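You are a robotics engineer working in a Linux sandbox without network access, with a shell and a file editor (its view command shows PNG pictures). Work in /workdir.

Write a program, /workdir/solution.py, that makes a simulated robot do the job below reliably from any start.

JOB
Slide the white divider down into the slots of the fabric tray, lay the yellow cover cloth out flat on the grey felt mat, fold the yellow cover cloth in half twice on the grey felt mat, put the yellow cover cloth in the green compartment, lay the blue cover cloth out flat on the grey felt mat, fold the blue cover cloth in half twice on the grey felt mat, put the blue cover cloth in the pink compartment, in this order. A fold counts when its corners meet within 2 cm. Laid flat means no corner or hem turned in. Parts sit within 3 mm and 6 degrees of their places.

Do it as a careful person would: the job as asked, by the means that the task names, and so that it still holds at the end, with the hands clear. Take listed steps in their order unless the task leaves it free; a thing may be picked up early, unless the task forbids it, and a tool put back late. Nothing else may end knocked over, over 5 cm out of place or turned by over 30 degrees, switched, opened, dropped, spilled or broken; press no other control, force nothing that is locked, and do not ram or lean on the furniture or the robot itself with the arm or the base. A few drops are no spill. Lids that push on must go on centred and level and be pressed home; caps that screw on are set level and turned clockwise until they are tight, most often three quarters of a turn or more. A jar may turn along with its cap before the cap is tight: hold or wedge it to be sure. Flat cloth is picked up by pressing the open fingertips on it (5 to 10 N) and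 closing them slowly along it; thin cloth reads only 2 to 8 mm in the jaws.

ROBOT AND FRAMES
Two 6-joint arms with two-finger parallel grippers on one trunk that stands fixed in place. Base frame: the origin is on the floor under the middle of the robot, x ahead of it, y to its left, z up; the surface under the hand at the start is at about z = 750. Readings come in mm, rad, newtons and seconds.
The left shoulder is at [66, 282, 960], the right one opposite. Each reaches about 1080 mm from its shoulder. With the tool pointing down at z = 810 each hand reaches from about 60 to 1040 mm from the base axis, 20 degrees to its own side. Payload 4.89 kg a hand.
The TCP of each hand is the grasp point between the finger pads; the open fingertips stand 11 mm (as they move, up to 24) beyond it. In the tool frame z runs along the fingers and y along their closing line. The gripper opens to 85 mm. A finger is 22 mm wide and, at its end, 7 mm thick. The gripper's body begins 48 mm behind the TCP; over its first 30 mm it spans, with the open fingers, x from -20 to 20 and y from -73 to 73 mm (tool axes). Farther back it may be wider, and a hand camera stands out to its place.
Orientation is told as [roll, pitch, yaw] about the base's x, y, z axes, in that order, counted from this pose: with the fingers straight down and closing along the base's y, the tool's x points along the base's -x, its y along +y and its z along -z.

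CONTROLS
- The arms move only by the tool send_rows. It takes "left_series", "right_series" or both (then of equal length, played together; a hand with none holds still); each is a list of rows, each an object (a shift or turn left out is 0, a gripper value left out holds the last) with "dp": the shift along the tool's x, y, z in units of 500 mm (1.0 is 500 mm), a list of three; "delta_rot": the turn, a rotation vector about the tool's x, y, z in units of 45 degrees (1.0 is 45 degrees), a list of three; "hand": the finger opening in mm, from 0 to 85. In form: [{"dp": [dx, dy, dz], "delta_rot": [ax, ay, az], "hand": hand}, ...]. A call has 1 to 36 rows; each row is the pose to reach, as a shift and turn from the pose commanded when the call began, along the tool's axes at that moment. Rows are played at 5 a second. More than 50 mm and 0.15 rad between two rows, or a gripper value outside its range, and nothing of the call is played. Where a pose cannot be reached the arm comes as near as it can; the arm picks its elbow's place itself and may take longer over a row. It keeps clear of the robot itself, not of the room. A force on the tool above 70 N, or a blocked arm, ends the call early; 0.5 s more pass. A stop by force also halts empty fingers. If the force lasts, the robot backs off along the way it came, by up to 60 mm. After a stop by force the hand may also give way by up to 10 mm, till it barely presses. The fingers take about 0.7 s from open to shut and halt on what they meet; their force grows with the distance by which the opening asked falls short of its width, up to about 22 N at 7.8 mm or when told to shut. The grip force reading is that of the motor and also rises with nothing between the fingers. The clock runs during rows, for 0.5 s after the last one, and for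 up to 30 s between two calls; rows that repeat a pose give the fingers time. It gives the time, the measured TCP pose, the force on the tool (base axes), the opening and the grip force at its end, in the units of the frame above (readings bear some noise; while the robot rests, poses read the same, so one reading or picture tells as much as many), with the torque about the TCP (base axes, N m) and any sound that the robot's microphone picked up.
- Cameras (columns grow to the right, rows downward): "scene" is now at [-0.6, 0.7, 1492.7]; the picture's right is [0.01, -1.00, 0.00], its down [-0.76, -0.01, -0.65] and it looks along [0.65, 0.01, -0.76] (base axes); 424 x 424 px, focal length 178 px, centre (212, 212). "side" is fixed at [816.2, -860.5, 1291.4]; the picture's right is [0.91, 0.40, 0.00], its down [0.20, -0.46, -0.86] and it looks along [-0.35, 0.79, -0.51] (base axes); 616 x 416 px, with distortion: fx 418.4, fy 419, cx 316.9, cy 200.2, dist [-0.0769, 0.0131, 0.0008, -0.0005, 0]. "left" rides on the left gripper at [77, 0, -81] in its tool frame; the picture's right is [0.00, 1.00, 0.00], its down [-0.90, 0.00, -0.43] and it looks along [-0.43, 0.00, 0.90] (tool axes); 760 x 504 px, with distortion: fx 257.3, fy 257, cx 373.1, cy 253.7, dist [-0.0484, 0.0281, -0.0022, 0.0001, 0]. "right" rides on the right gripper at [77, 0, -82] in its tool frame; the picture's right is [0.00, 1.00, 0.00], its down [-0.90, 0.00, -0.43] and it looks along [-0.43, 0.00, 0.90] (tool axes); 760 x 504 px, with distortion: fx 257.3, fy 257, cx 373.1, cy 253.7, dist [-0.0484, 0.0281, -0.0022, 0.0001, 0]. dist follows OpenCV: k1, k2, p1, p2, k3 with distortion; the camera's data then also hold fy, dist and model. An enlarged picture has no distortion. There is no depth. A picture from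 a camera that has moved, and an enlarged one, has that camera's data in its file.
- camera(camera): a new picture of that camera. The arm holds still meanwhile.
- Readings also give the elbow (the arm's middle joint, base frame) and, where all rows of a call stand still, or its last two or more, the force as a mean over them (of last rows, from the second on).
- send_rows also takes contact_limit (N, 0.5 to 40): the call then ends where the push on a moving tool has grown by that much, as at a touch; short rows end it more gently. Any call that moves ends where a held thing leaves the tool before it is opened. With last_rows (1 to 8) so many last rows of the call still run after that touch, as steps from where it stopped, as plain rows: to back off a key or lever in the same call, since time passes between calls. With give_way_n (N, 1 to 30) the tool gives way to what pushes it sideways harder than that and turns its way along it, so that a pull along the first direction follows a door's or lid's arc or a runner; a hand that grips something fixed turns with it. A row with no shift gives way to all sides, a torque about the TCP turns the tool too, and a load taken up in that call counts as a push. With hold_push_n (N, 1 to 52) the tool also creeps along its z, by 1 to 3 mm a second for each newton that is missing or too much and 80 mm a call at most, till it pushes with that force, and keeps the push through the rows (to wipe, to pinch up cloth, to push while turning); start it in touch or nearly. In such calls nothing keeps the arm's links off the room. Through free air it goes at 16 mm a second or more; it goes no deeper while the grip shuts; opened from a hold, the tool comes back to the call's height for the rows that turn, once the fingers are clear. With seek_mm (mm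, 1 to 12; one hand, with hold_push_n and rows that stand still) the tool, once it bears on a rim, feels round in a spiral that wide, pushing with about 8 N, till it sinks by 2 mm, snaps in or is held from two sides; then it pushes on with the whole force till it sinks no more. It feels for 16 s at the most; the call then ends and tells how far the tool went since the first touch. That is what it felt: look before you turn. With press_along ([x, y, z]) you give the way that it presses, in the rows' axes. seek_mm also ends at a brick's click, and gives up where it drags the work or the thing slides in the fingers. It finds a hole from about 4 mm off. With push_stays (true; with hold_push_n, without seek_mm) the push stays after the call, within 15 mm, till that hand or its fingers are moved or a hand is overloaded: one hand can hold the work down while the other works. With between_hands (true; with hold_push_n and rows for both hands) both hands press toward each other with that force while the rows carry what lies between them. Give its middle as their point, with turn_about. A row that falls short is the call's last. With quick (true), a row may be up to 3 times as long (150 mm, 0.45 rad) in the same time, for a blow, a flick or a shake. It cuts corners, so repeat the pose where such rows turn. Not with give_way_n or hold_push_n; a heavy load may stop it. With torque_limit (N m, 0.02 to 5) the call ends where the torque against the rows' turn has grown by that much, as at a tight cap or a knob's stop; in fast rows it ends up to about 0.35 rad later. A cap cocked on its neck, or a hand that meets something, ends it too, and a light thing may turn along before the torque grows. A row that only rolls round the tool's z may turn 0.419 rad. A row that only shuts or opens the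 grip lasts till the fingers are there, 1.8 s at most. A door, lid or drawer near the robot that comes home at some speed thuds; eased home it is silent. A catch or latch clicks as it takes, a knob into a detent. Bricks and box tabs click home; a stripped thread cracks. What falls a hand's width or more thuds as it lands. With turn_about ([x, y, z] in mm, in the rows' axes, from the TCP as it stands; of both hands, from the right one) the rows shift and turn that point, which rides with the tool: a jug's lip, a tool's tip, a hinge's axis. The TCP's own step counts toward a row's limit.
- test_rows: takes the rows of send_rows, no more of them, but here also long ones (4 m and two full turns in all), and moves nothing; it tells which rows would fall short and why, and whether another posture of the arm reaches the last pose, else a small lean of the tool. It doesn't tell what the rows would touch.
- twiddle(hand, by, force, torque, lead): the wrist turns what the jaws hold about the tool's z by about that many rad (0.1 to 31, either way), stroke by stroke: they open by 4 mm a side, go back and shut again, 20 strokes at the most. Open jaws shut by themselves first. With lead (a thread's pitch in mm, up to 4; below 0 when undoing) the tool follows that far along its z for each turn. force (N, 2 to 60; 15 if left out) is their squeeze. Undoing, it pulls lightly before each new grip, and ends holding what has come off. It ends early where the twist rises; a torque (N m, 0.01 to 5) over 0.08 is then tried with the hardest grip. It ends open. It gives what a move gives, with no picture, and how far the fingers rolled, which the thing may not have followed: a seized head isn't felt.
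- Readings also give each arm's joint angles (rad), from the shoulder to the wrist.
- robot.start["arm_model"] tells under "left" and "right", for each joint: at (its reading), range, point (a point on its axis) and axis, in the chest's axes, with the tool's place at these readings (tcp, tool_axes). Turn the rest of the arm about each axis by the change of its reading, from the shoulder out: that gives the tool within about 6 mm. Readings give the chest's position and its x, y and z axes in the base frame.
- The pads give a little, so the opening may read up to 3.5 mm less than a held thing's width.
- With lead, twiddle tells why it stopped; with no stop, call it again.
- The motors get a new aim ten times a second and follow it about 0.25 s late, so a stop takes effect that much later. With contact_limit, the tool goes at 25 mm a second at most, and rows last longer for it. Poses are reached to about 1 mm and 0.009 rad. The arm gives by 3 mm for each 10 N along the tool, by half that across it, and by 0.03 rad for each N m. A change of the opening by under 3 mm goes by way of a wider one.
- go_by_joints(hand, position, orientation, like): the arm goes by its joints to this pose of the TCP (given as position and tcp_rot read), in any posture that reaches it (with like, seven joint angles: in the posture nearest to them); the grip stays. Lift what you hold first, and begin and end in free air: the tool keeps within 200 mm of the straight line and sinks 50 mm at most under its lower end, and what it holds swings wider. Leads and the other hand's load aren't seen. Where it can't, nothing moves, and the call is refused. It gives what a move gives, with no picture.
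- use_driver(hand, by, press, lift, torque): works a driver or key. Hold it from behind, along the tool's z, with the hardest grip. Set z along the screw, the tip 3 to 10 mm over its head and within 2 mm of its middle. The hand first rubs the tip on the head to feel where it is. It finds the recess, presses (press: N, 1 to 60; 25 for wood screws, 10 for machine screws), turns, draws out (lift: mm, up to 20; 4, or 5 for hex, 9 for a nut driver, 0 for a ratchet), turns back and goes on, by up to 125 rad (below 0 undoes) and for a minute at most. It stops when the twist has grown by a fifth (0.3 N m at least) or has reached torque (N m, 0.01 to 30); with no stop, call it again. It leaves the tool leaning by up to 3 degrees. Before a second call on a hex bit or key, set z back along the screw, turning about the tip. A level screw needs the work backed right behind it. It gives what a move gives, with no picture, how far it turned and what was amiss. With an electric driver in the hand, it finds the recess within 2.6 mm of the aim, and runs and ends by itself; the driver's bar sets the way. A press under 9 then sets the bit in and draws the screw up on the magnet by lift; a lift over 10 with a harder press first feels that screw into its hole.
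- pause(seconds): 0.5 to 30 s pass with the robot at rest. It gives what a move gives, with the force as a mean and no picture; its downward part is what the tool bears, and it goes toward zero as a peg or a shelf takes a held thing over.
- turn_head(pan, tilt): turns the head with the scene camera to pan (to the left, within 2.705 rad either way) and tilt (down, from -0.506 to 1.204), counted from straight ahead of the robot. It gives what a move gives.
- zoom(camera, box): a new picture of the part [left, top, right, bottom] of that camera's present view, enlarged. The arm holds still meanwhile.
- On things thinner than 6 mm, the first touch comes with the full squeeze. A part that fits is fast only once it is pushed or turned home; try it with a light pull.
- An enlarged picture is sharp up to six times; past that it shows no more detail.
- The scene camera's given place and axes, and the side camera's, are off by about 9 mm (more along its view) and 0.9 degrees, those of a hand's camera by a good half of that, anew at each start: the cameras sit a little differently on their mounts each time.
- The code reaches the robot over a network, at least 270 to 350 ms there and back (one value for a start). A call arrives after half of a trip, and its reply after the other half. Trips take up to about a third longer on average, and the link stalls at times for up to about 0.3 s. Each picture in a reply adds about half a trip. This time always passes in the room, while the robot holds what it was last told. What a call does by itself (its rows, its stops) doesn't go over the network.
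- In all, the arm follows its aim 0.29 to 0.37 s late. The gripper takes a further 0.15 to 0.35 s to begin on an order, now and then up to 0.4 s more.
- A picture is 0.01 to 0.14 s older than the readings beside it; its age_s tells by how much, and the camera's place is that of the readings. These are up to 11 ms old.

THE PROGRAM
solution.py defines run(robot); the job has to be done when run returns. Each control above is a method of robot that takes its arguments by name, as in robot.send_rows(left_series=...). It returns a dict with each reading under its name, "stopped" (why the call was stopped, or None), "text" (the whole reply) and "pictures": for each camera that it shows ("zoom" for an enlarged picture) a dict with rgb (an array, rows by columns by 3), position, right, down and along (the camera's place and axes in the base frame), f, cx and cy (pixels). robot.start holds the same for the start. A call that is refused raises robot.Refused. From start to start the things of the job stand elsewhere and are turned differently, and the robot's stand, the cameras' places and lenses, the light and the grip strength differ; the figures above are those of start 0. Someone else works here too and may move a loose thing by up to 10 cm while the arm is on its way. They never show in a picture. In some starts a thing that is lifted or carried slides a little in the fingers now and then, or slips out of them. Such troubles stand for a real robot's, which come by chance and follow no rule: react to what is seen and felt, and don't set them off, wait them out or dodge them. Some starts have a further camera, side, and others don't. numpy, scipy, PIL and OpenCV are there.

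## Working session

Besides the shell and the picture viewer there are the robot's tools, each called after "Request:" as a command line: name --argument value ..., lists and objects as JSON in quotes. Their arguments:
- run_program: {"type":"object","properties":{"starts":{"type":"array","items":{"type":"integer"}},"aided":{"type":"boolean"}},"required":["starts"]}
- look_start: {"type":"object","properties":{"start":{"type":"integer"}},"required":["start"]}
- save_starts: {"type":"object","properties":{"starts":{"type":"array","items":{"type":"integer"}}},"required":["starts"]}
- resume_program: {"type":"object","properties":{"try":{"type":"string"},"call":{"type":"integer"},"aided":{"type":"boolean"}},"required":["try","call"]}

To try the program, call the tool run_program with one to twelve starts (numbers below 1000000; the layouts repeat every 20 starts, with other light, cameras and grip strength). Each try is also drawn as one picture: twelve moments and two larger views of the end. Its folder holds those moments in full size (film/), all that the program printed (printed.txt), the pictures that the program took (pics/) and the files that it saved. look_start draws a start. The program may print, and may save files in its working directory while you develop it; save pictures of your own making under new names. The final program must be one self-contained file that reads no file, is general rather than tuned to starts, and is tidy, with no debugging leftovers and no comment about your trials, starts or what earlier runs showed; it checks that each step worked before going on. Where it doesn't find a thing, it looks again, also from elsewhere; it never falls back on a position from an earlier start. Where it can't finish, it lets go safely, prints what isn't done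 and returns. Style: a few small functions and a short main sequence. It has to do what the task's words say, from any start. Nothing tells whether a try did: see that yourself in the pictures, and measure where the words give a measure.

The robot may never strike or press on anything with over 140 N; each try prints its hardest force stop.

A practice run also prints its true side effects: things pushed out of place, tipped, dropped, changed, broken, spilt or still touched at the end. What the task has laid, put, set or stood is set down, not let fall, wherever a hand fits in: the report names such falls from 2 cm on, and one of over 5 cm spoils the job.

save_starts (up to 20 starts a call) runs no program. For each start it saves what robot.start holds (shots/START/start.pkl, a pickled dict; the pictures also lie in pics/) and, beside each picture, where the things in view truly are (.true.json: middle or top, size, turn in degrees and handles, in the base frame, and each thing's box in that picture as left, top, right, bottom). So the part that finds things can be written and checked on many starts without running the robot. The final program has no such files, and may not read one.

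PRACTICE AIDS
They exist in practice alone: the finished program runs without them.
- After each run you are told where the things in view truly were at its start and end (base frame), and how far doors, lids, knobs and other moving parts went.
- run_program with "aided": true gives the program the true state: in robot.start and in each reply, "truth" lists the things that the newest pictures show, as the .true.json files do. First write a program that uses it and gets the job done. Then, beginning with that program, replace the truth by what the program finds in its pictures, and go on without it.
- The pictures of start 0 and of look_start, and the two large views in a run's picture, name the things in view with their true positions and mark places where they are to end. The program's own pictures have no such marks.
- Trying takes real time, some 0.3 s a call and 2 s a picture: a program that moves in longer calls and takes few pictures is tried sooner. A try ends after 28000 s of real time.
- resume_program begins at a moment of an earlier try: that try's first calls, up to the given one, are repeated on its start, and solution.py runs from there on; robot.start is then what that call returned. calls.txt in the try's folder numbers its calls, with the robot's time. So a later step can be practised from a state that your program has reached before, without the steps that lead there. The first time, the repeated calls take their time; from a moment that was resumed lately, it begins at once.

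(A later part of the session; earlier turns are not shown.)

```bash
cd /workdir && python3 -c "
import json,glob,pickle
import numpy, scipy, cv2, PIL
print(numpy.__version__, scipy.__version__, cv2.__version__, PIL.__version__)
for i in range(20):
    s=pickle.load(open(f'shots/{i}/start.pkl','rb'))
    T={}
    for f in glob.glob(f'shots/{i}/pics/*.true.json'):
        for t in json.load(open(f))['things']: T[t['name']]=t
    print('---',i,list(s['pictures']),s['left_position'],s['right_position'],s['left_tcp_rot'],s['right_tcp_rot'],s['head pan, tilt'],s['chest position'])
    for n,t in sorted(T.items()):
        print('  ',n,{k:v for k,v in t.items() if k not in('name','box','corners','tilt','handles','moves','axis','pivot','shut_open')})
"; python3 -c "
import pkgutil
print([m.name for m in pkgutil.iter_modules() if 'site-packages' in str(m.module_finder)])"
```

```text
2.3.5 1.16.1 4.12.0 12.3.0
--- 0 ['scene', 'right', 'left', 'side'] [605.0, 307.9, 1078.2] [571.7, -236.9, 1075.1] [0.0, 0.0, 0.0] [0.0, 0.0, 0.0] [0.009, 0.869] [-0.1, -0.1, 960.0]
   blue cover cloth {'centre': [750.0, 308.0, 766.0], 'top_z': 803.0, 'own_corners': [[645.0, 335.0, 751.0], [712.0, 268.0, 751.0], [785.0, 182.0, 751.0], [804.0, 389.0, 751.0]], 'lies_open': 0.35}
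   fabric tray {'centre': [633.0, -315.0, 770.0], 'size': [188.0, 364.0, 40.0], 'yaw': -90.0, 'foot_top_z': [750.0, 790.0]}
   green compartment {'top': [723.0, -315.0, 757.0], 'size': [172.0, 169.0], 'yaw': -90.0}
   grey felt mat {'top': [625.0, -15.0, 754.0], 'size': [380.0, 380.0], 'yaw': -90.0}
   light switch rocker {'centre': [1036.0, 200.0, 1143.0], 'now': 7.0}
   pink compartment {'top': [544.0, -315.0, 757.0], 'size': [172.0, 169.0], 'yaw': -90.0}
   slotted stand {'centre': [593.0, -469.0, 760.0], 'size': [40.0, 90.0, 20.0], 'yaw': -81.0, 'foot_top_z': [750.0, 770.0]}
   white divider {'centre': [593.0, -469.0, 779.0], 'size': [174.0, 5.0, 46.0], 'yaw': 9.0, 'foot_top_z': [756.0, 802.0]}
   yellow cover cloth {'centre': [556.0, 307.0, 767.0], 'top_z': 800.0, 'own_corners': [[517.0, 301.0, 752.0], [540.0, 397.0, 751.0], [505.0, 247.0, 774.0], [600.0, 181.0, 751.0]], 'lies_open': 0.27}
--- 1 ['scene', 'right', 'left', 'side'] [538.6, 274.6, 1017.7] [658.2, -290.9, 1054.4] [0.0, 0.0, 0.0] [0.0, 0.0, 0.0] [-0.058, 0.867] [-0.1, -0.2, 960.1]
   blue cover cloth {'centre': [750.0, 308.0, 766.0], 'top_z': 803.0, 'own_corners': [[645.0, 336.0, 751.0], [712.0, 268.0, 751.0], [785.0, 183.0, 751.0], [804.0, 389.0, 751.0]], 'lies_open': 0.35}
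   fabric tray {'centre': [633.0, -315.0, 770.0], 'size': [188.0, 364.0, 40.0], 'yaw': -90.0, 'foot_top_z': [750.0, 790.0]}
   green compartment {'top': [723.0, -315.0, 757.0], 'size': [172.0, 169.0], 'yaw': -90.0}
   grey felt mat {'top': [625.0, -15.0, 754.0], 'size': [380.0, 380.0], 'yaw': -90.0}
   pink compartment {'top': [544.0, -315.0, 757.0], 'size': [172.0, 169.0], 'yaw': -90.0}
   slotted stand {'centre': [688.0, -492.0, 760.0], 'size': [40.0, 90.0, 20.0], 'yaw': -100.0, 'foot_top_z': [750.0, 770.0]}
   white divider {'centre': [688.0, -492.0, 779.0], 'size': [174.0, 5.0, 46.0], 'yaw': -10.0, 'foot_top_z': [756.0, 802.0]}
   yellow cover cloth {'centre': [556.0, 307.0, 767.0], 'top_z': 800.0, 'own_corners': [[517.0, 301.0, 752.0], [539.0, 397.0, 751.0], [505.0, 247.0, 774.0], [600.0, 182.0, 751.0]], 'lies_open': 0.27}
--- 2 ['scene', 'right', 'left', 'side'] [629.4, 349.9, 1049.6] [629.3, -167.4, 1063.2] [0.0, 0.0, 0.0] [0.0, 0.0, 0.0] [-0.063, 0.846] [0.1, -0.0, 960.2]
   blue cover cloth {'centre': [750.0, 308.0, 766.0], 'top_z': 803.0, 'own_corners': [[645.0, 335.0, 751.0], [712.0, 268.0, 751.0], [785.0, 182.0, 751.0], [804.0, 389.0, 751.0]], 'lies_open': 0.35}
   fabric tray {'centre': [633.0, -315.0, 770.0], 'size': [188.0, 364.0, 40.0], 'yaw': -90.0, 'foot_top_z': [750.0, 790.0]}
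   green compartment {'top': [723.0, -315.0, 757.0], 'size': [172.0, 169.0], 'yaw': -90.0}
   grey felt mat {'top': [625.0, -15.0, 754.0], 'size': [380.0, 380.0], 'yaw': -90.0}
   light switch rocker {'centre': [1036.0, 200.0, 1143.0], 'now': 7.0}
   pink compartment {'top': [544.0, -315.0, 757.0], 'size': [172.0, 169.0], 'yaw': -90.0}
   slotted stand {'centre': [615.0, -475.0, 760.0], 'size': [40.0, 90.0, 20.0], 'yaw': -103.0, 'foot_top_z': [750.0, 770.0]}
   white divider {'centre': [615.0, -475.0, 779.0], 'size': [174.0, 5.0, 46.0], 'yaw': -13.0, 'foot_top_z': [756.0, 802.0]}
   yellow cover cloth {'centre': [556.0, 307.0, 767.0], 'top_z': 800.0, 'own_corners': [[517.0, 301.0, 752.0], [540.0, 397.0, 751.0], [505.0, 247.0, 774.0], [600.0, 181.0, 751.0]], 'lies_open': 0.27}
--- 3 ['scene', 'right', 'left', 'side'] [690.7, 261.3, 1041.3] [630.1, -269.2, 992.2] [0.0, 0.0, 0.0] [0.0, 0.0, 0.0] [-0.07, 0.871] [-0.2, -0.2, 960.1]
   blue cover cloth {'centre': [750.0, 308.0, 766.0], 'top_z': 803.0, 'own_corners': [[645.0, 335.0, 751.0], [712.0, 268.0, 751.0], [785.0, 182.0, 751.0], [804.0, 389.0, 751.0]], 'lies_open': 0.35}
   fabric tray {'centre': [633.0, -315.0, 770.0], 'size': [188.0, 364.0, 40.0], 'yaw': -90.0, 'foot_top_z': [750.0, 790.0]}
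   green compartment {'top': [723.0, -315.0, 757.0], 'size': [172.0, 169.0], 'yaw': -90.0}
   grey felt mat {'top': [625.0, -15.0, 754.0], 'size': [380.0, 380.0], 'yaw': -90.0}
   light switch rocker {'centre': [1036.0, 200.0, 1143.0], 'now': 7.0}
   pink compartment {'top': [544.0, -315.0, 757.0], 'size': [172.0, 169.0], 'yaw': -90.0}
   slotted stand {'centre': [711.0, -483.0, 760.0], 'size': [40.0, 90.0, 20.0], 'yaw': -62.0, 'foot_top_z': [750.0, 770.0]}
   white divider {'centre': [711.0, -483.0, 779.0], 'size': [174.0, 5.0, 46.0], 'yaw': 28.0, 'foot_top_z': [756.0, 802.0]}
   yellow cover cloth {'centre': [556.0, 307.0, 767.0], 'top_z': 800.0, 'own_corners': [[517.0, 301.0, 752.0], [540.0, 397.0, 751.0], [505.0, 247.0, 774.0], [600.0, 181.0, 751.0]], 'lies_open': 0.27}
--- 4 ['scene', 'right', 'left', 'side'] [492.8, 267.2, 1093.0] [537.1, -159.9, 1040.4] [0.0, 0.0, 0.0] [0.0, 0.0, 0.0] [-0.073, 0.801] [0.0, 0.0, 960.0]
   blue cover cloth {'centre': [750.0, 308.0, 766.0], 'top_z': 803.0, 'own_corners': [[645.0, 335.0, 751.0], [712.0, 268.0, 751.0], [785.0, 182.0, 751.0], [804.0, 389.0, 751.0]], 'lies_open': 0.35}
   fabric tray {'centre': [633.0, -315.0, 770.0], 'size': [188.0, 364.0, 40.0], 'yaw': -90.0, 'foot_top_z': [750.0, 790.0]}
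   green compartment {'top': [723.0, -315.0, 757.0], 'size': [172.0, 169.0], 'yaw': -90.0}
   grey felt mat {'top': [625.0, -15.0, 754.0], 'size': [380.0, 380.0], 'yaw': -90.0}
   pink compartment {'top': [544.0, -315.0, 757.0], 'size': [172.0, 169.0], 'yaw': -90.0}
   slotted stand {'centre': [536.0, -478.0, 760.0], 'size': [40.0, 90.0, 20.0], 'yaw': -93.0, 'foot_top_z': [750.0, 770.0]}
   white divider {'centre': [536.0, -478.0, 779.0], 'size': [174.0, 5.0, 46.0], 'yaw': -3.0, 'foot_top_z': [756.0, 802.0]}
   yellow cover cloth {'centre': [556.0, 307.0, 767.0], 'top_z': 800.0, 'own_corners': [[517.0, 301.0, 752.0], [540.0, 397.0, 751.0], [505.0, 247.0, 774.0], [600.0, 181.0, 751.0]], 'lies_open': 0.27}
--- 5 ['scene', 'right', 'left', 'side'] [572.5, 256.7, 1101.4] [537.8, -158.0, 1085.8] [0.0, 0.0, 0.0] [0.0, 0.0, 0.0] [-0.002, 0.785] [0.0, -0.0, 959.9]
   blue cover cloth {'centre': [750.0, 308.0, 766.0], 'top_z': 803.0, 'own_corners': [[645.0, 335.0, 751.0], [712.0, 268.0, 751.0], [785.0, 182.0, 751.0], [804.0, 389.0, 751.0]], 'lies_open': 0.35}
   fabric tray {'centre': [633.0, -315.0, 770.0], 'size': [188.0, 364.0, 40.0], 'yaw': -90.0, 'foot_top_z': [750.0, 790.0]}
   green compartment {'top': [723.0, -315.0, 757.0], 'size': [172.0, 169.0], 'yaw': -90.0}
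   grey felt mat {'top': [625.0, -15.0, 754.0], 'size': [380.0, 380.0], 'yaw': -90.0}
   pink compartment {'top': [544.0, -315.0, 757.0], 'size': [172.0, 169.0], 'yaw': -90.0}
   white divider {'centre': [593.0, -465.0, 779.0], 'size': [174.0, 5.0, 46.0], 'yaw': -12.0, 'foot_top_z': [756.0, 802.0]}
   yellow cover cloth {'centre': [556.0, 307.0, 767.0], 'top_z': 800.0, 'own_corners': [[517.0, 301.0, 752.0], [540.0, 397.0, 751.0], [505.0, 247.0, 774.0], [600.0, 181.0, 751.0]], 'lies_open': 0.27}
--- 6 ['scene', 'right', 'left', 'side'] [696.1, 302.0, 1021.5] [626.1, -271.6, 1001.9] [0.0, 0.0, 0.0] [0.0, 0.0, 0.0] [0.042, 0.955] [-0.1, -0.0, 960.0]
   blue cover cloth {'centre': [750.0, 308.0, 766.0], 'top_z': 803.0, 'own_corners': [[645.0, 335.0, 751.0], [712.0, 268.0, 751.0], [785.0, 182.0, 751.0], [804.0, 389.0, 751.0]], 'lies_open': 0.35}
   fabric tray {'centre': [633.0, -315.0, 770.0], 'size': [188.0, 364.0, 40.0], 'yaw': -90.0, 'foot_top_z': [750.0, 790.0]}
   green compartment {'top': [723.0, -315.0, 757.0], 'size': [172.0, 169.0], 'yaw': -90.0}
   grey felt mat {'top': [625.0, -15.0, 754.0], 'size': [380.0, 380.0], 'yaw': -90.0}
   light switch rocker {'centre': [1036.0, 200.0, 1143.0], 'now': 7.0}
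   pink compartment {'top': [544.0, -315.0, 757.0], 'size': [172.0, 169.0], 'yaw': -90.0}
   slotted stand {'centre': [673.0, -464.0, 760.0], 'size': [40.0, 90.0, 20.0], 'yaw': -74.0, 'foot_top_z': [750.0, 770.0]}
   white divider {'centre': [673.0, -464.0, 779.0], 'size': [174.0, 5.0, 46.0], 'yaw': 16.0, 'foot_top_z': [756.0, 802.0]}
   yellow cover cloth {'centre': [556.0, 307.0, 767.0], 'top_z': 800.0, 'own_corners': [[517.0, 301.0, 752.0], [540.0, 397.0, 751.0], [505.0, 247.0, 774.0], [600.0, 181.0, 751.0]], 'lies_open': 0.27}
--- 7 ['scene', 'right', 'left', 'side'] [637.6, 229.9, 1093.3] [534.6, -168.2, 999.8] [0.0, 0.0, 0.0] [0.0, 0.0, 0.0] [-0.04, 0.852] [0.0, -0.0, 960.1]
   blue cover cloth {'centre': [750.0, 308.0, 766.0], 'top_z': 803.0, 'own_corners': [[645.0, 335.0, 751.0], [712.0, 268.0, 751.0], [785.0, 182.0, 751.0], [804.0, 389.0, 751.0]], 'lies_open': 0.35}
   fabric tray {'centre': [633.0, -315.0, 770.0], 'size': [188.0, 364.0, 40.0], 'yaw': -90.0, 'foot_top_z': [750.0, 790.0]}
   green compartment {'top': [723.0, -315.0, 757.0], 'size': [172.0, 169.0], 'yaw': -90.0}
   grey felt mat {'top': [625.0, -15.0, 754.0], 'size': [380.0, 380.0], 'yaw': -90.0}
   light switch rocker {'centre': [1036.0, 200.0, 1143.0], 'now': 7.0}
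   pink compartment {'top': [544.0, -315.0, 757.0], 'size': [172.0, 169.0], 'yaw': -90.0}
   slotted stand {'centre': [620.0, -488.0, 760.0], 'size': [40.0, 90.0, 20.0], 'yaw': -84.0, 'foot_top_z': [750.0, 770.0]}
   white divider {'centre': [620.0, -488.0, 779.0], 'size': [174.0, 5.0, 46.0], 'yaw': 6.0, 'foot_top_z': [756.0, 802.0]}
   yellow cover cloth {'centre': [556.0, 307.0, 767.0], 'top_z': 800.0, 'own_corners': [[517.0, 301.0, 752.0], [540.0, 397.0, 751.0], [505.0, 247.0, 774.0], [600.0, 181.0, 751.0]], 'lies_open': 0.27}
--- 8 ['scene', 'right', 'left', 'side'] [684.2, 241.4, 1015.4] [602.9, -192.1, 1005.7] [0.0, 0.0, 0.0] [0.0, 0.0, 0.0] [-0.066, 0.747] [0.1, -0.1, 960.1]
   blue cover cloth {'centre': [750.0, 308.0, 766.0], 'top_z': 803.0, 'own_corners': [[645.0, 335.0, 751.0], [712.0, 268.0, 751.0], [785.0, 182.0, 751.0], [804.0, 389.0, 751.0]], 'lies_open': 0.35}
   fabric tray {'centre': [633.0, -315.0, 770.0], 'size': [188.0, 364.0, 40.0], 'yaw': -90.0, 'foot_top_z': [750.0, 790.0]}
   green compartment {'top': [723.0, -315.0, 757.0], 'size': [172.0, 169.0], 'yaw': -90.0}
   grey felt mat {'top': [625.0, -15.0, 754.0], 'size': [380.0, 380.0], 'yaw': -90.0}
   light switch rocker {'centre': [1036.0, 200.0, 1143.0], 'now': 7.0}
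   pink compartment {'top': [544.0, -315.0, 757.0], 'size': [172.0, 169.0], 'yaw': -90.0}
   slotted stand {'centre': [727.0, -492.0, 760.0], 'size': [40.0, 90.0, 20.0], 'yaw': -129.0, 'foot_top_z': [750.0, 770.0]}
   white divider {'centre': [727.0, -492.0, 779.0], 'size': [174.0, 5.0, 46.0], 'yaw': -39.0, 'foot_top_z': [756.0, 802.0]}
   yellow cover cloth {'centre': [556.0, 307.0, 767.0], 'top_z': 800.0, 'own_corners': [[517.0, 301.0, 752.0], [540.0, 397.0, 751.0], [505.0, 247.0, 774.0], [600.0, 181.0, 751.0]], 'lies_open': 0.27}
--- 9 ['scene', 'right', 'left', 'side'] [512.0, 228.3, 1012.9] [538.8, -155.2, 1065.7] [0.0, 0.0, 0.0] [0.0, 0.0, 0.0] [-0.079, 0.885] [0.1, 0.0, 960.1]
   blue cover cloth {'centre': [750.0, 308.0, 766.0], 'top_z': 803.0, 'own_corners': [[645.0, 335.0, 751.0], [712.0, 268.0, 751.0], [785.0, 182.0, 751.0], [804.0, 389.0, 751.0]], 'lies_open': 0.35}
   fabric tray {'centre': [633.0, -315.0, 770.0], 'size': [188.0, 364.0, 40.0], 'yaw': -90.0, 'foot_top_z': [750.0, 790.0]}
   green compartment {'top': [723.0, -315.0, 757.0], 'size': [172.0, 169.0], 'yaw': -90.0}
   grey felt mat {'top': [625.0, -15.0, 754.0], 'size': [380.0, 380.0], 'yaw': -90.0}
   pink compartment {'top': [544.0, -315.0, 757.0], 'size': [172.0, 169.0], 'yaw': -90.0}
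   white divider {'centre': [547.0, -490.0, 779.0], 'size': [174.0, 5.0, 46.0], 'yaw': 24.0, 'foot_top_z': [756.0, 802.0]}
   yellow cover cloth {'centre': [556.0, 307.0, 767.0], 'top_z': 800.0, 'own_corners': [[517.0, 301.0, 752.0], [540.0, 397.0, 751.0], [505.0, 247.0, 774.0], [600.0, 181.0, 751.0]], 'lies_open': 0.27}
--- 10 ['scene', 'right', 'left', 'side'] [631.5, 231.9, 1069.2] [605.0, -286.7, 1086.1] [0.0, 0.0, 0.0] [0.0, 0.0, 0.0] [-0.065, 0.929] [-0.0, 0.0, 959.9]
   blue cover cloth {'centre': [750.0, 308.0, 766.0], 'top_z': 803.0, 'own_corners': [[645.0, 335.0, 751.0], [712.0, 268.0, 751.0], [785.0, 182.0, 751.0], [804.0, 389.0, 751.0]], 'lies_open': 0.35}
   fabric tray {'centre': [633.0, -315.0, 770.0], 'size': [188.0, 364.0, 40.0], 'yaw': -90.0, 'foot_top_z': [750.0, 790.0]}
   green compartment {'top': [723.0, -315.0, 757.0], 'size': [172.0, 169.0], 'yaw': -90.0}
   grey felt mat {'top': [625.0, -15.0, 754.0], 'size': [380.0, 380.0], 'yaw': -90.0}
   light switch rocker {'centre': [1036.0, 200.0, 1143.0], 'now': 7.0}
   pink compartment {'top': [544.0, -315.0, 757.0], 'size': [172.0, 169.0], 'yaw': -90.0}
   slotted stand {'centre': [629.0, -497.0, 760.0], 'size': [40.0, 90.0, 20.0], 'yaw': -69.0, 'foot_top_z': [750.0, 770.0]}
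   white divider {'centre': [629.0, -497.0, 779.0], 'size': [174.0, 5.0, 46.0], 'yaw': 21.0, 'foot_top_z': [756.0, 802.0]}
   yellow cover cloth {'centre': [556.0, 307.0, 767.0], 'top_z': 800.0, 'own_corners': [[517.0, 301.0, 752.0], [540.0, 397.0, 751.0], [505.0, 247.0, 774.0], [600.0, 181.0, 751.0]], 'lies_open': 0.27}
--- 11 ['scene', 'right', 'left', 'side'] [669.9, 346.2, 1026.0] [642.5, -233.8, 992.9] [0.0, 0.0, 0.0] [0.0, 0.0, 0.0] [-0.099, 0.892] [-0.1, -0.1, 959.8]
   blue cover cloth {'centre': [750.0, 308.0, 766.0], 'top_z': 803.0, 'own_corners': [[645.0, 335.0, 751.0], [712.0, 268.0, 751.0], [785.0, 182.0, 751.0], [804.0, 389.0, 751.0]], 'lies_open': 0.35}
   fabric tray {'centre': [633.0, -315.0, 770.0], 'size': [188.0, 364.0, 40.0], 'yaw': -90.0, 'foot_top_z': [750.0, 790.0]}
   green compartment {'top': [723.0, -315.0, 757.0], 'size': [172.0, 169.0], 'yaw': -90.0}
   grey felt mat {'top': [625.0, -15.0, 754.0], 'size': [380.0, 380.0], 'yaw': -90.0}
   light switch rocker {'centre': [1036.0, 200.0, 1143.0], 'now': 7.0}
   pink compartment {'top': [544.0, -315.0, 757.0], 'size': [172.0, 169.0], 'yaw': -90.0}
   slotted stand {'centre': [610.0, -517.0, 760.0], 'size': [40.0, 90.0, 20.0], 'yaw': -82.0, 'foot_top_z': [750.0, 770.0]}
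   white divider {'centre': [610.0, -517.0, 779.0], 'size': [174.0, 5.0, 46.0], 'yaw': 8.0, 'foot_top_z': [756.0, 802.0]}
   yellow cover cloth {'centre': [556.0, 307.0, 767.0], 'top_z': 800.0, 'own_corners': [[517.0, 301.0, 752.0], [540.0, 397.0, 751.0], [505.0, 247.0, 774.0], [600.0, 181.0, 751.0]], 'lies_open': 0.27}
--- 12 ['scene', 'right', 'left', 'side'] [613.9, 325.7, 1030.6] [580.6, -177.1, 1004.4] [0.0, 0.0, 0.002] [0.0, 0.0, 0.002] [-0.03, 0.824] [0.1, -0.1, 960.0]
   blue cover cloth {'centre': [750.0, 308.0, 766.0], 'top_z': 803.0, 'own_corners': [[645.0, 336.0, 751.0], [712.0, 268.0, 751.0], [785.0, 183.0, 751.0], [804.0, 389.0, 751.0]], 'lies_open': 0.35}
   fabric tray {'centre': [633.0, -315.0, 770.0], 'size': [188.0, 364.0, 40.0], 'yaw': -90.0, 'foot_top_z': [750.0, 790.0]}
   green compartment {'top': [723.0, -315.0, 757.0], 'size': [172.0, 169.0], 'yaw': -90.0}
   grey felt mat {'top': [625.0, -15.0, 754.0], 'size': [380.0, 380.0], 'yaw': -90.0}
   pink compartment {'top': [544.0, -315.0, 757.0], 'size': [172.0, 169.0], 'yaw': -90.0}
   slotted stand {'centre': [695.0, -488.0, 760.0], 'size': [40.0, 90.0, 20.0], 'yaw': -72.0, 'foot_top_z': [750.0, 770.0]}
   white divider {'centre': [695.0, -488.0, 779.0], 'size': [174.0, 5.0, 46.0], 'yaw': 18.0, 'foot_top_z': [756.0, 802.0]}
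   yellow cover cloth {'centre': [556.0, 307.0, 767.0], 'top_z': 800.0, 'own_corners': [[517.0, 301.0, 752.0], [539.0, 397.0, 751.0], [505.0, 247.0, 774.0], [600.0, 182.0, 751.0]], 'lies_open': 0.27}
--- 13 ['scene', 'right', 'left', 'side'] [667.3, 271.4, 1083.3] [628.9, -288.8, 1017.0] [0.0, 0.0, 0.0] [0.0, 0.0, 0.0] [-0.065, 0.688] [0.0, -0.1, 959.9]
   blue cover cloth {'centre': [750.0, 308.0, 766.0], 'top_z': 803.0, 'own_corners': [[645.0, 335.0, 751.0], [712.0, 268.0, 751.0], [785.0, 182.0, 751.0], [804.0, 389.0, 751.0]], 'lies_open': 0.35}
   fabric tray {'centre': [633.0, -315.0, 770.0], 'size': [188.0, 364.0, 40.0], 'yaw': -90.0, 'foot_top_z': [750.0, 790.0]}
   green compartment {'top': [723.0, -315.0, 757.0], 'size': [172.0, 169.0], 'yaw': -90.0}
   grey felt mat {'top': [625.0, -15.0, 754.0], 'size': [380.0, 380.0], 'yaw': -90.0}
   light switch rocker {'centre': [1036.0, 200.0, 1143.0], 'now': 7.0}
   pink compartment {'top': [544.0, -315.0, 757.0], 'size': [172.0, 169.0], 'yaw': -90.0}
   slotted stand {'centre': [580.0, -469.0, 760.0], 'size': [40.0, 90.0, 20.0], 'yaw': -88.0, 'foot_top_z': [750.0, 770.0]}
   white divider {'centre': [580.0, -469.0, 779.0], 'size': [174.0, 5.0, 46.0], 'yaw': 2.0, 'foot_top_z': [756.0, 802.0]}
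   yellow cover cloth {'centre': [556.0, 307.0, 767.0], 'top_z': 800.0, 'own_corners': [[517.0, 301.0, 752.0], [540.0, 397.0, 751.0], [505.0, 247.0, 774.0], [600.0, 181.0, 751.0]], 'lies_open': 0.27}
--- 14 ['scene', 'right', 'left', 'side'] [658.4, 335.3, 1005.5] [633.7, -248.2, 1083.9] [0.0, 0.0, 0.0] [0.0, 0.0, 0.0] [-0.052, 0.925] [0.0, 0.1, 960.0]
   blue cover cloth {'centre': [750.0, 308.0, 766.0], 'top_z': 803.0, 'own_corners': [[645.0, 335.0, 751.0], [712.0, 268.0, 751.0], [785.0, 182.0, 751.0], [804.0, 389.0, 751.0]], 'lies_open': 0.35}
   fabric tray {'centre': [633.0, -315.0, 770.0], 'size': [188.0, 364.0, 40.0], 'yaw': -90.0, 'foot_top_z': [750.0, 790.0]}
   green compartment {'top': [723.0, -315.0, 757.0], 'size': [172.0, 169.0], 'yaw': -90.0}
   grey felt mat {'top': [625.0, -15.0, 754.0], 'size': [380.0, 380.0], 'yaw': -90.0}
   light switch rocker {'centre': [1036.0, 200.0, 1143.0], 'now': 7.0}
   pink compartment {'top': [544.0, -315.0, 757.0], 'size': [172.0, 169.0], 'yaw': -90.0}
   slotted stand {'centre': [642.0, -452.0, 760.0], 'size': [40.0, 90.0, 20.0], 'yaw': -84.0, 'foot_top_z': [750.0, 770.0]}
   white divider {'centre': [642.0, -452.0, 779.0], 'size': [174.0, 5.0, 46.0], 'yaw': 6.0, 'foot_top_z': [756.0, 802.0]}
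   yellow cover cloth {'centre': [556.0, 307.0, 767.0], 'top_z': 800.0, 'own_corners': [[517.0, 301.0, 752.0], [540.0, 397.0, 751.0], [505.0, 247.0, 774.0], [600.0, 181.0, 751.0]], 'lies_open': 0.27}
--- 15 ['scene', 'right', 'left', 'side'] [626.0, 276.7, 1038.1] [517.3, -215.9, 1101.2] [0.0, 0.0, 0.0] [0.0, 0.0, 0.0] [-0.061, 0.942] [0.0, -0.1, 959.9]
   blue cover cloth {'centre': [750.0, 308.0, 766.0], 'top_z': 803.0, 'own_corners': [[645.0, 335.0, 751.0], [712.0, 268.0, 751.0], [785.0, 182.0, 751.0], [804.0, 389.0, 751.0]], 'lies_open': 0.35}
   fabric tray {'centre': [633.0, -315.0, 770.0], 'size': [188.0, 364.0, 40.0], 'yaw': -90.0, 'foot_top_z': [750.0, 790.0]}
   green compartment {'top': [723.0, -315.0, 757.0], 'size': [172.0, 169.0], 'yaw': -90.0}
   grey felt mat {'top': [625.0, -15.0, 754.0], 'size': [380.0, 380.0], 'yaw': -90.0}
   light switch rocker {'centre': [1036.0, 200.0, 1143.0], 'now': 7.0}
   pink compartment {'top': [544.0, -315.0, 757.0], 'size': [172.0, 169.0], 'yaw': -90.0}
   white divider {'centre': [591.0, -502.0, 779.0], 'size': [174.0, 5.0, 46.0], 'yaw': -22.0, 'foot_top_z': [756.0, 802.0]}
   yellow cover cloth {'centre': [556.0, 307.0, 767.0], 'top_z': 800.0, 'own_corners': [[517.0, 301.0, 752.0], [540.0, 397.0, 751.0], [505.0, 247.0, 774.0], [600.0, 181.0, 751.0]], 'lies_open': 0.27}
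--- 16 ['scene', 'right', 'left', 'side'] [654.4, 274.8, 998.3] [619.4, -231.7, 1025.3] [0.0, 0.0, 0.0] [0.0, 0.0, 0.0] [-0.082, 0.833] [-0.1, 0.1, 960.1]
   blue cover cloth {'centre': [750.0, 308.0, 766.0], 'top_z': 803.0, 'own_corners': [[645.0, 335.0, 751.0], [712.0, 268.0, 751.0], [785.0, 182.0, 751.0], [804.0, 389.0, 751.0]], 'lies_open': 0.35}
   fabric tray {'centre': [633.0, -315.0, 770.0], 'size': [188.0, 364.0, 40.0], 'yaw': -90.0, 'foot_top_z': [750.0, 790.0]}
   green compartment {'top': [723.0, -315.0, 757.0], 'size': [172.0, 169.0], 'yaw': -90.0}
   grey felt mat {'top': [625.0, -15.0, 754.0], 'size': [380.0, 380.0], 'yaw': -90.0}
   light switch rocker {'centre': [1036.0, 200.0, 1143.0], 'now': 7.0}
   pink compartment {'top': [544.0, -315.0, 757.0], 'size': [172.0, 169.0], 'yaw': -90.0}
   slotted stand {'centre': [559.0, -482.0, 760.0], 'size': [40.0, 90.0, 20.0], 'yaw': -86.0, 'foot_top_z': [750.0, 770.0]}
   white divider {'centre': [559.0, -482.0, 779.0], 'size': [174.0, 5.0, 46.0], 'yaw': 4.0, 'foot_top_z': [756.0, 802.0]}
   yellow cover cloth {'centre': [556.0, 307.0, 767.0], 'top_z': 800.0, 'own_corners': [[517.0, 301.0, 752.0], [540.0, 397.0, 751.0], [505.0, 247.0, 774.0], [600.0, 181.0, 751.0]], 'lies_open': 0.27}
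--- 17 ['scene', 'right', 'left', 'side'] [611.8, 322.6, 1019.5] [697.3, -320.8, 1027.0] [0.0, 0.0, 0.002] [0.0, 0.0, 0.0] [-0.066, 0.73] [-0.1, -0.0, 959.9]
   blue cover cloth {'centre': [750.0, 308.0, 766.0], 'top_z': 803.0, 'own_corners': [[645.0, 336.0, 751.0], [712.0, 268.0, 751.0], [785.0, 183.0, 751.0], [804.0, 389.0, 751.0]], 'lies_open': 0.35}
   fabric tray {'centre': [633.0, -315.0, 770.0], 'size': [188.0, 364.0, 40.0], 'yaw': -90.0, 'foot_top_z': [750.0, 790.0]}
   green compartment {'top': [723.0, -315.0, 757.0], 'size': [172.0, 169.0], 'yaw': -90.0}
   grey felt mat {'top': [625.0, -15.0, 754.0], 'size': [380.0, 380.0], 'yaw': -90.0}
   pink compartment {'top': [544.0, -315.0, 757.0], 'size': [172.0, 169.0], 'yaw': -90.0}
   slotted stand {'centre': [700.0, -464.0, 760.0], 'size': [40.0, 90.0, 20.0], 'yaw': -112.0, 'foot_top_z': [750.0, 770.0]}
   white divider {'centre': [700.0, -464.0, 779.0], 'size': [174.0, 5.0, 46.0], 'yaw': -22.0, 'foot_top_z': [756.0, 802.0]}
   yellow cover cloth {'centre': [556.0, 307.0, 767.0], 'top_z': 800.0, 'own_corners': [[517.0, 301.0, 752.0], [539.0, 397.0, 751.0], [505.0, 247.0, 774.0], [600.0, 182.0, 751.0]], 'lies_open': 0.27}
--- 18 ['scene', 'right', 'left', 'side'] [526.2, 193.5, 1099.3] [531.9, -177.0, 1038.5] [0.0, 0.0, 0.0] [0.0, 0.0, 0.0] [-0.063, 0.876] [-0.1, 0.0, 960.1]
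   blue cover cloth {'centre': [750.0, 308.0, 766.0], 'top_z': 803.0, 'own_corners': [[645.0, 335.0, 751.0], [712.0, 268.0, 751.0], [785.0, 182.0, 751.0], [804.0, 389.0, 751.0]], 'lies_open': 0.35}
   fabric tray {'centre': [633.0, -315.0, 770.0], 'size': [188.0, 364.0, 40.0], 'yaw': -90.0, 'foot_top_z': [750.0, 790.0]}
   green compartment {'top': [723.0, -315.0, 757.0], 'size': [172.0, 169.0], 'yaw': -90.0}
   grey felt mat {'top': [625.0, -15.0, 754.0], 'size': [380.0, 380.0], 'yaw': -90.0}
   pink compartment {'top': [544.0, -315.0, 757.0], 'size': [172.0, 169.0], 'yaw': -90.0}
   slotted stand {'centre': [578.0, -483.0, 760.0], 'size': [40.0, 90.0, 20.0], 'yaw': -99.0, 'foot_top_z': [750.0, 770.0]}
   white divider {'centre': [578.0, -483.0, 779.0], 'size': [174.0, 5.0, 46.0], 'yaw': -9.0, 'foot_top_z': [756.0, 802.0]}
   yellow cover cloth {'centre': [556.0, 307.0, 767.0], 'top_z': 800.0, 'own_corners': [[517.0, 301.0, 752.0], [540.0, 397.0, 751.0], [505.0, 247.0, 774.0], [600.0, 181.0, 751.0]], 'lies_open': 0.27}
--- 19 ['scene', 'right', 'left', 'side'] [632.9, 266.7, 1100.1] [529.9, -182.9, 1097.6] [0.0, 0.0, 0.0] [0.0, 0.0, 0.0] [-0.054, 0.824] [-0.1, 0.1, 960.1]
   blue cover cloth {'centre': [750.0, 308.0, 766.0], 'top_z': 803.0, 'own_corners': [[645.0, 335.0, 751.0], [712.0, 268.0, 751.0], [785.0, 182.0, 751.0], [804.0, 389.0, 751.0]], 'lies_open': 0.35}
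   fabric tray {'centre': [633.0, -315.0, 770.0], 'size': [188.0, 364.0, 40.0], 'yaw': -90.0, 'foot_top_z': [750.0, 790.0]}
   green compartment {'top': [723.0, -315.0, 757.0], 'size': [172.0, 169.0], 'yaw': -90.0}
   grey felt mat {'top': [625.0, -15.0, 754.0], 'size': [380.0, 380.0], 'yaw': -90.0}
   light switch rocker {'centre': [1036.0, 200.0, 1143.0], 'now': 7.0}
   pink compartment {'top': [544.0, -315.0, 757.0], 'size': [172.0, 169.0], 'yaw': -90.0}
   white divider {'centre': [626.0, -496.0, 779.0], 'size': [174.0, 5.0, 46.0], 'yaw': -15.0, 'foot_top_z': [756.0, 802.0]}
   yellow cover cloth {'centre': [556.0, 307.0, 767.0], 'top_z': 800.0, 'own_corners': [[517.0, 301.0, 752.0], [540.0, 397.0, 751.0], [505.0, 247.0, 774.0], [600.0, 181.0, 751.0]], 'lies_open': 0.27}
['OpenGL', 'PIL', 'absl', 'etils', 'fsspec', 'glfw', 'importlib_resources', 'mujoco', 'numpy', 'scipy', 'typing_extensions', 'zipp']
```

```bash
cd /workdir && mkdir -p dev && python3 -c "
import pickle,cv2,numpy as np
ims=[]
for i in range(20):
    s=pickle.load(open(f'shots/{i}/start.pkl','rb'))
    ims.append(cv2.resize(s['pictures']['right']['rgb'],(380,252),interpolation=cv2.INTER_AREA))
g=np.vstack([np.hstack(ims[r*4:r*4+4]) for r in range(5)])
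cv2.imwrite('dev/all_right.png',g[...,::-1])
ims=[]
for i in range(20):
    s=pickle.load(open(f'shots/{i}/start.pkl','rb'))
    ims.append(cv2.resize(s['pictures']['left']['rgb'],(380,252),interpolation=cv2.INTER_AREA))
    p=s['pictures']['left']; print(i,p['f'],p['fy'],p['cx'],p['cy'],p['dist'],p['rgb'].shape, s['pictures']['scene']['f'], s['pictures']['scene']['position'], s['pictures']['side']['position'], p['position']-np.array(s['left_position']), p['along'])
g=np.vstack([np.hstack(ims[r*4:r*4+4]) for r in range(5)])
cv2.imwrite('dev/all_left.png',g[...,::-1])
"
```

```text
0 257.3 257.0 373.1 253.7 [-0.0484  0.0281 -0.0022  0.0001  0.    ] (504, 760, 3) 177.9 [-6.0000e-01  7.0000e-01  1.4927e+03] [ 816.2 -860.5 1291.4] [-77.3   0.   82. ] [ 4.308e-01  1.000e-04 -9.025e-01]
1 257.3 257.0 373.1 253.7 [-0.0484  0.0281 -0.0022  0.0001  0.    ] (504, 760, 3) 201.6 [-5.0000e-01 -5.0000e+00  1.4928e+03] [ 218.4 -921.6 1070.5] [-77.    0.1  82. ] [ 0.4304 -0.0013 -0.9026]
2 257.3 257.0 373.1 253.7 [-0.0484  0.0281 -0.0022  0.0001  0.    ] (504, 760, 3) 184.3 [ 6.0000e-01 -5.5000e+00  1.4945e+03] [ 181.4  713.1 1248.4] [-78.1   0.4  80.9] [ 0.431  -0.     -0.9024]
3 257.3 257.0 373.1 253.7 [-0.0484  0.0281 -0.0022  0.0001  0.    ] (504, 760, 3) 212.8 [-9.0000e-01 -6.0000e+00  1.4925e+03] [ 224.6  800.4 1151.2] [-77.    0.7  82. ] [ 0.4305  0.002  -0.9025]
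4 257.3 257.0 373.1 253.7 [-0.0484  0.0281 -0.0022  0.0001  0.    ] (504, 760, 3) 200.5 [   3.2   -6.5 1498.5] [ 206.   789.5 1231.1] [-76.7   0.4  81.8] [ 4.323e-01  1.000e-04 -9.017e-01]
5 257.3 257.0 373.1 253.7 [-0.0484  0.0281 -0.0022  0.0001  0.    ] (504, 760, 3) 183.3 [ 4.4000e+00 -2.0000e-01  1.5001e+03] [ 323.9 -917.4 1083.7] [-76.4   0.5  81.9] [ 4.310e-01 -3.000e-04 -9.024e-01]
6 257.3 257.0 373.1 253.7 [-0.0484  0.0281 -0.0022  0.0001  0.    ] (504, 760, 3) 171.3 [  -6.3    3.4 1485.5] [  -0.   639.8 1183. ] [-77.3   0.   81.9] [ 4.285e-01  1.000e-04 -9.036e-01]
7 257.3 257.0 373.1 253.7 [-0.0484  0.0281 -0.0022  0.0001  0.    ] (504, 760, 3) 167.9 [ 4.0000e-01 -3.5000e+00  1.4942e+03] [ 700.9 -944.3 1122.6] [-77.1   0.7  82. ] [ 0.4303  0.0011 -0.9027]
8 257.3 257.0 373.1 253.7 [-0.0484  0.0281 -0.0022  0.0001  0.    ] (504, 760, 3) 188.2 [   6.2   -6.2 1503.5] [ 855.2 -968.6 1196. ] [-76.7   0.5  82.1] [ 4.317e-01 -2.000e-04 -9.021e-01]
9 257.3 257.0 373.1 253.7 [-0.0484  0.0281 -0.0022  0.0001  0.    ] (504, 760, 3) 203.6 [  -1.8   -6.7 1491.3] [ 823.4  818.8 1166.3] [-77.3  -0.2  81.9] [ 4.313e-01  5.000e-04 -9.022e-01]
10 257.3 257.0 373.1 253.7 [-0.0484  0.0281 -0.0022  0.0001  0.    ] (504, 760, 3) 171.7 [  -4.5   -5.3 1487.7] [ 612.6 -992.9 1058.6] [-77.6   0.1  81.9] [ 4.293e-01 -6.000e-04 -9.032e-01]
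11 257.3 257.0 373.1 253.7 [-0.0484  0.0281 -0.0022  0.0001  0.    ] (504, 760, 3) 165.4 [  -2.4   -8.4 1490.7] [ 134.3 -859.8 1161.2] [-76.8  -0.4  81.7] [ 0.4303  0.0014 -0.9027]
12 257.3 257.0 373.1 253.7 [-0.0484  0.0281 -0.0022  0.0001  0.    ] (504, 760, 3) 190.5 [   2.1   -2.6 1496.5] [ -147.  -1119.2  1152.7] [-77.7  -0.1  81.7] [ 4.297e-01  5.000e-04 -9.030e-01]
13 257.3 257.0 373.1 253.7 [-0.0484  0.0281 -0.0022  0.0001  0.    ] (504, 760, 3) 179.5 [   9.1   -6.  1509.1] [  62.9 -754.  1244.6] [-77.5  -0.2  82.1] [ 4.301e-01 -9.000e-04 -9.028e-01]
14 257.3 257.0 373.1 253.7 [-0.0484  0.0281 -0.0022  0.0001  0.    ] (504, 760, 3) 180.5 [  -4.3   -4.2 1488. ] [ 144.5 -768.7 1246.3] [-76.6   0.6  82. ] [ 4.306e-01 -6.000e-04 -9.026e-01]
15 257.3 257.0 373.1 253.7 [-0.0484  0.0281 -0.0022  0.0001  0.    ] (504, 760, 3) 180.9 [  -5.6   -5.  1486.5] [ 908.  -920.1 1114.4] [-76.9  -0.4  82.2] [ 4.318e-01  7.000e-04 -9.020e-01]
16 257.3 257.0 373.1 253.7 [-0.0484  0.0281 -0.0022  0.0001  0.    ] (504, 760, 3) 183.6 [ 1.4000e+00 -7.2000e+00  1.4958e+03] [ 129.7 -848.1 1177.5] [-76.5   0.5  82.1] [ 4.299e-01 -6.000e-04 -9.029e-01]
17 257.3 257.0 373.1 253.7 [-0.0484  0.0281 -0.0022  0.0001  0.    ] (504, 760, 3) 175.2 [   7.    -6.1 1505.1] [ 198.  -843.7 1275.8] [-76.2   0.1  81.7] [ 0.4301 -0.002  -0.9028]
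18 257.3 257.0 373.1 253.7 [-0.0484  0.0281 -0.0022  0.0001  0.    ] (504, 760, 3) 213.8 [-1.100e+00 -5.300e+00  1.492e+03] [ 143.   705.7 1275.2] [-77.1   0.4  81.7] [ 4.311e-01  6.000e-04 -9.023e-01]
19 257.3 257.0 373.1 253.7 [-0.0484  0.0281 -0.0022  0.0001  0.    ] (504, 760, 3) 181.2 [   2.1   -4.8 1496.6] [ 149.7 -877.7 1064.9] [-76.5   0.3  81.7] [ 4.320e-01  2.000e-04 -9.018e-01]
```

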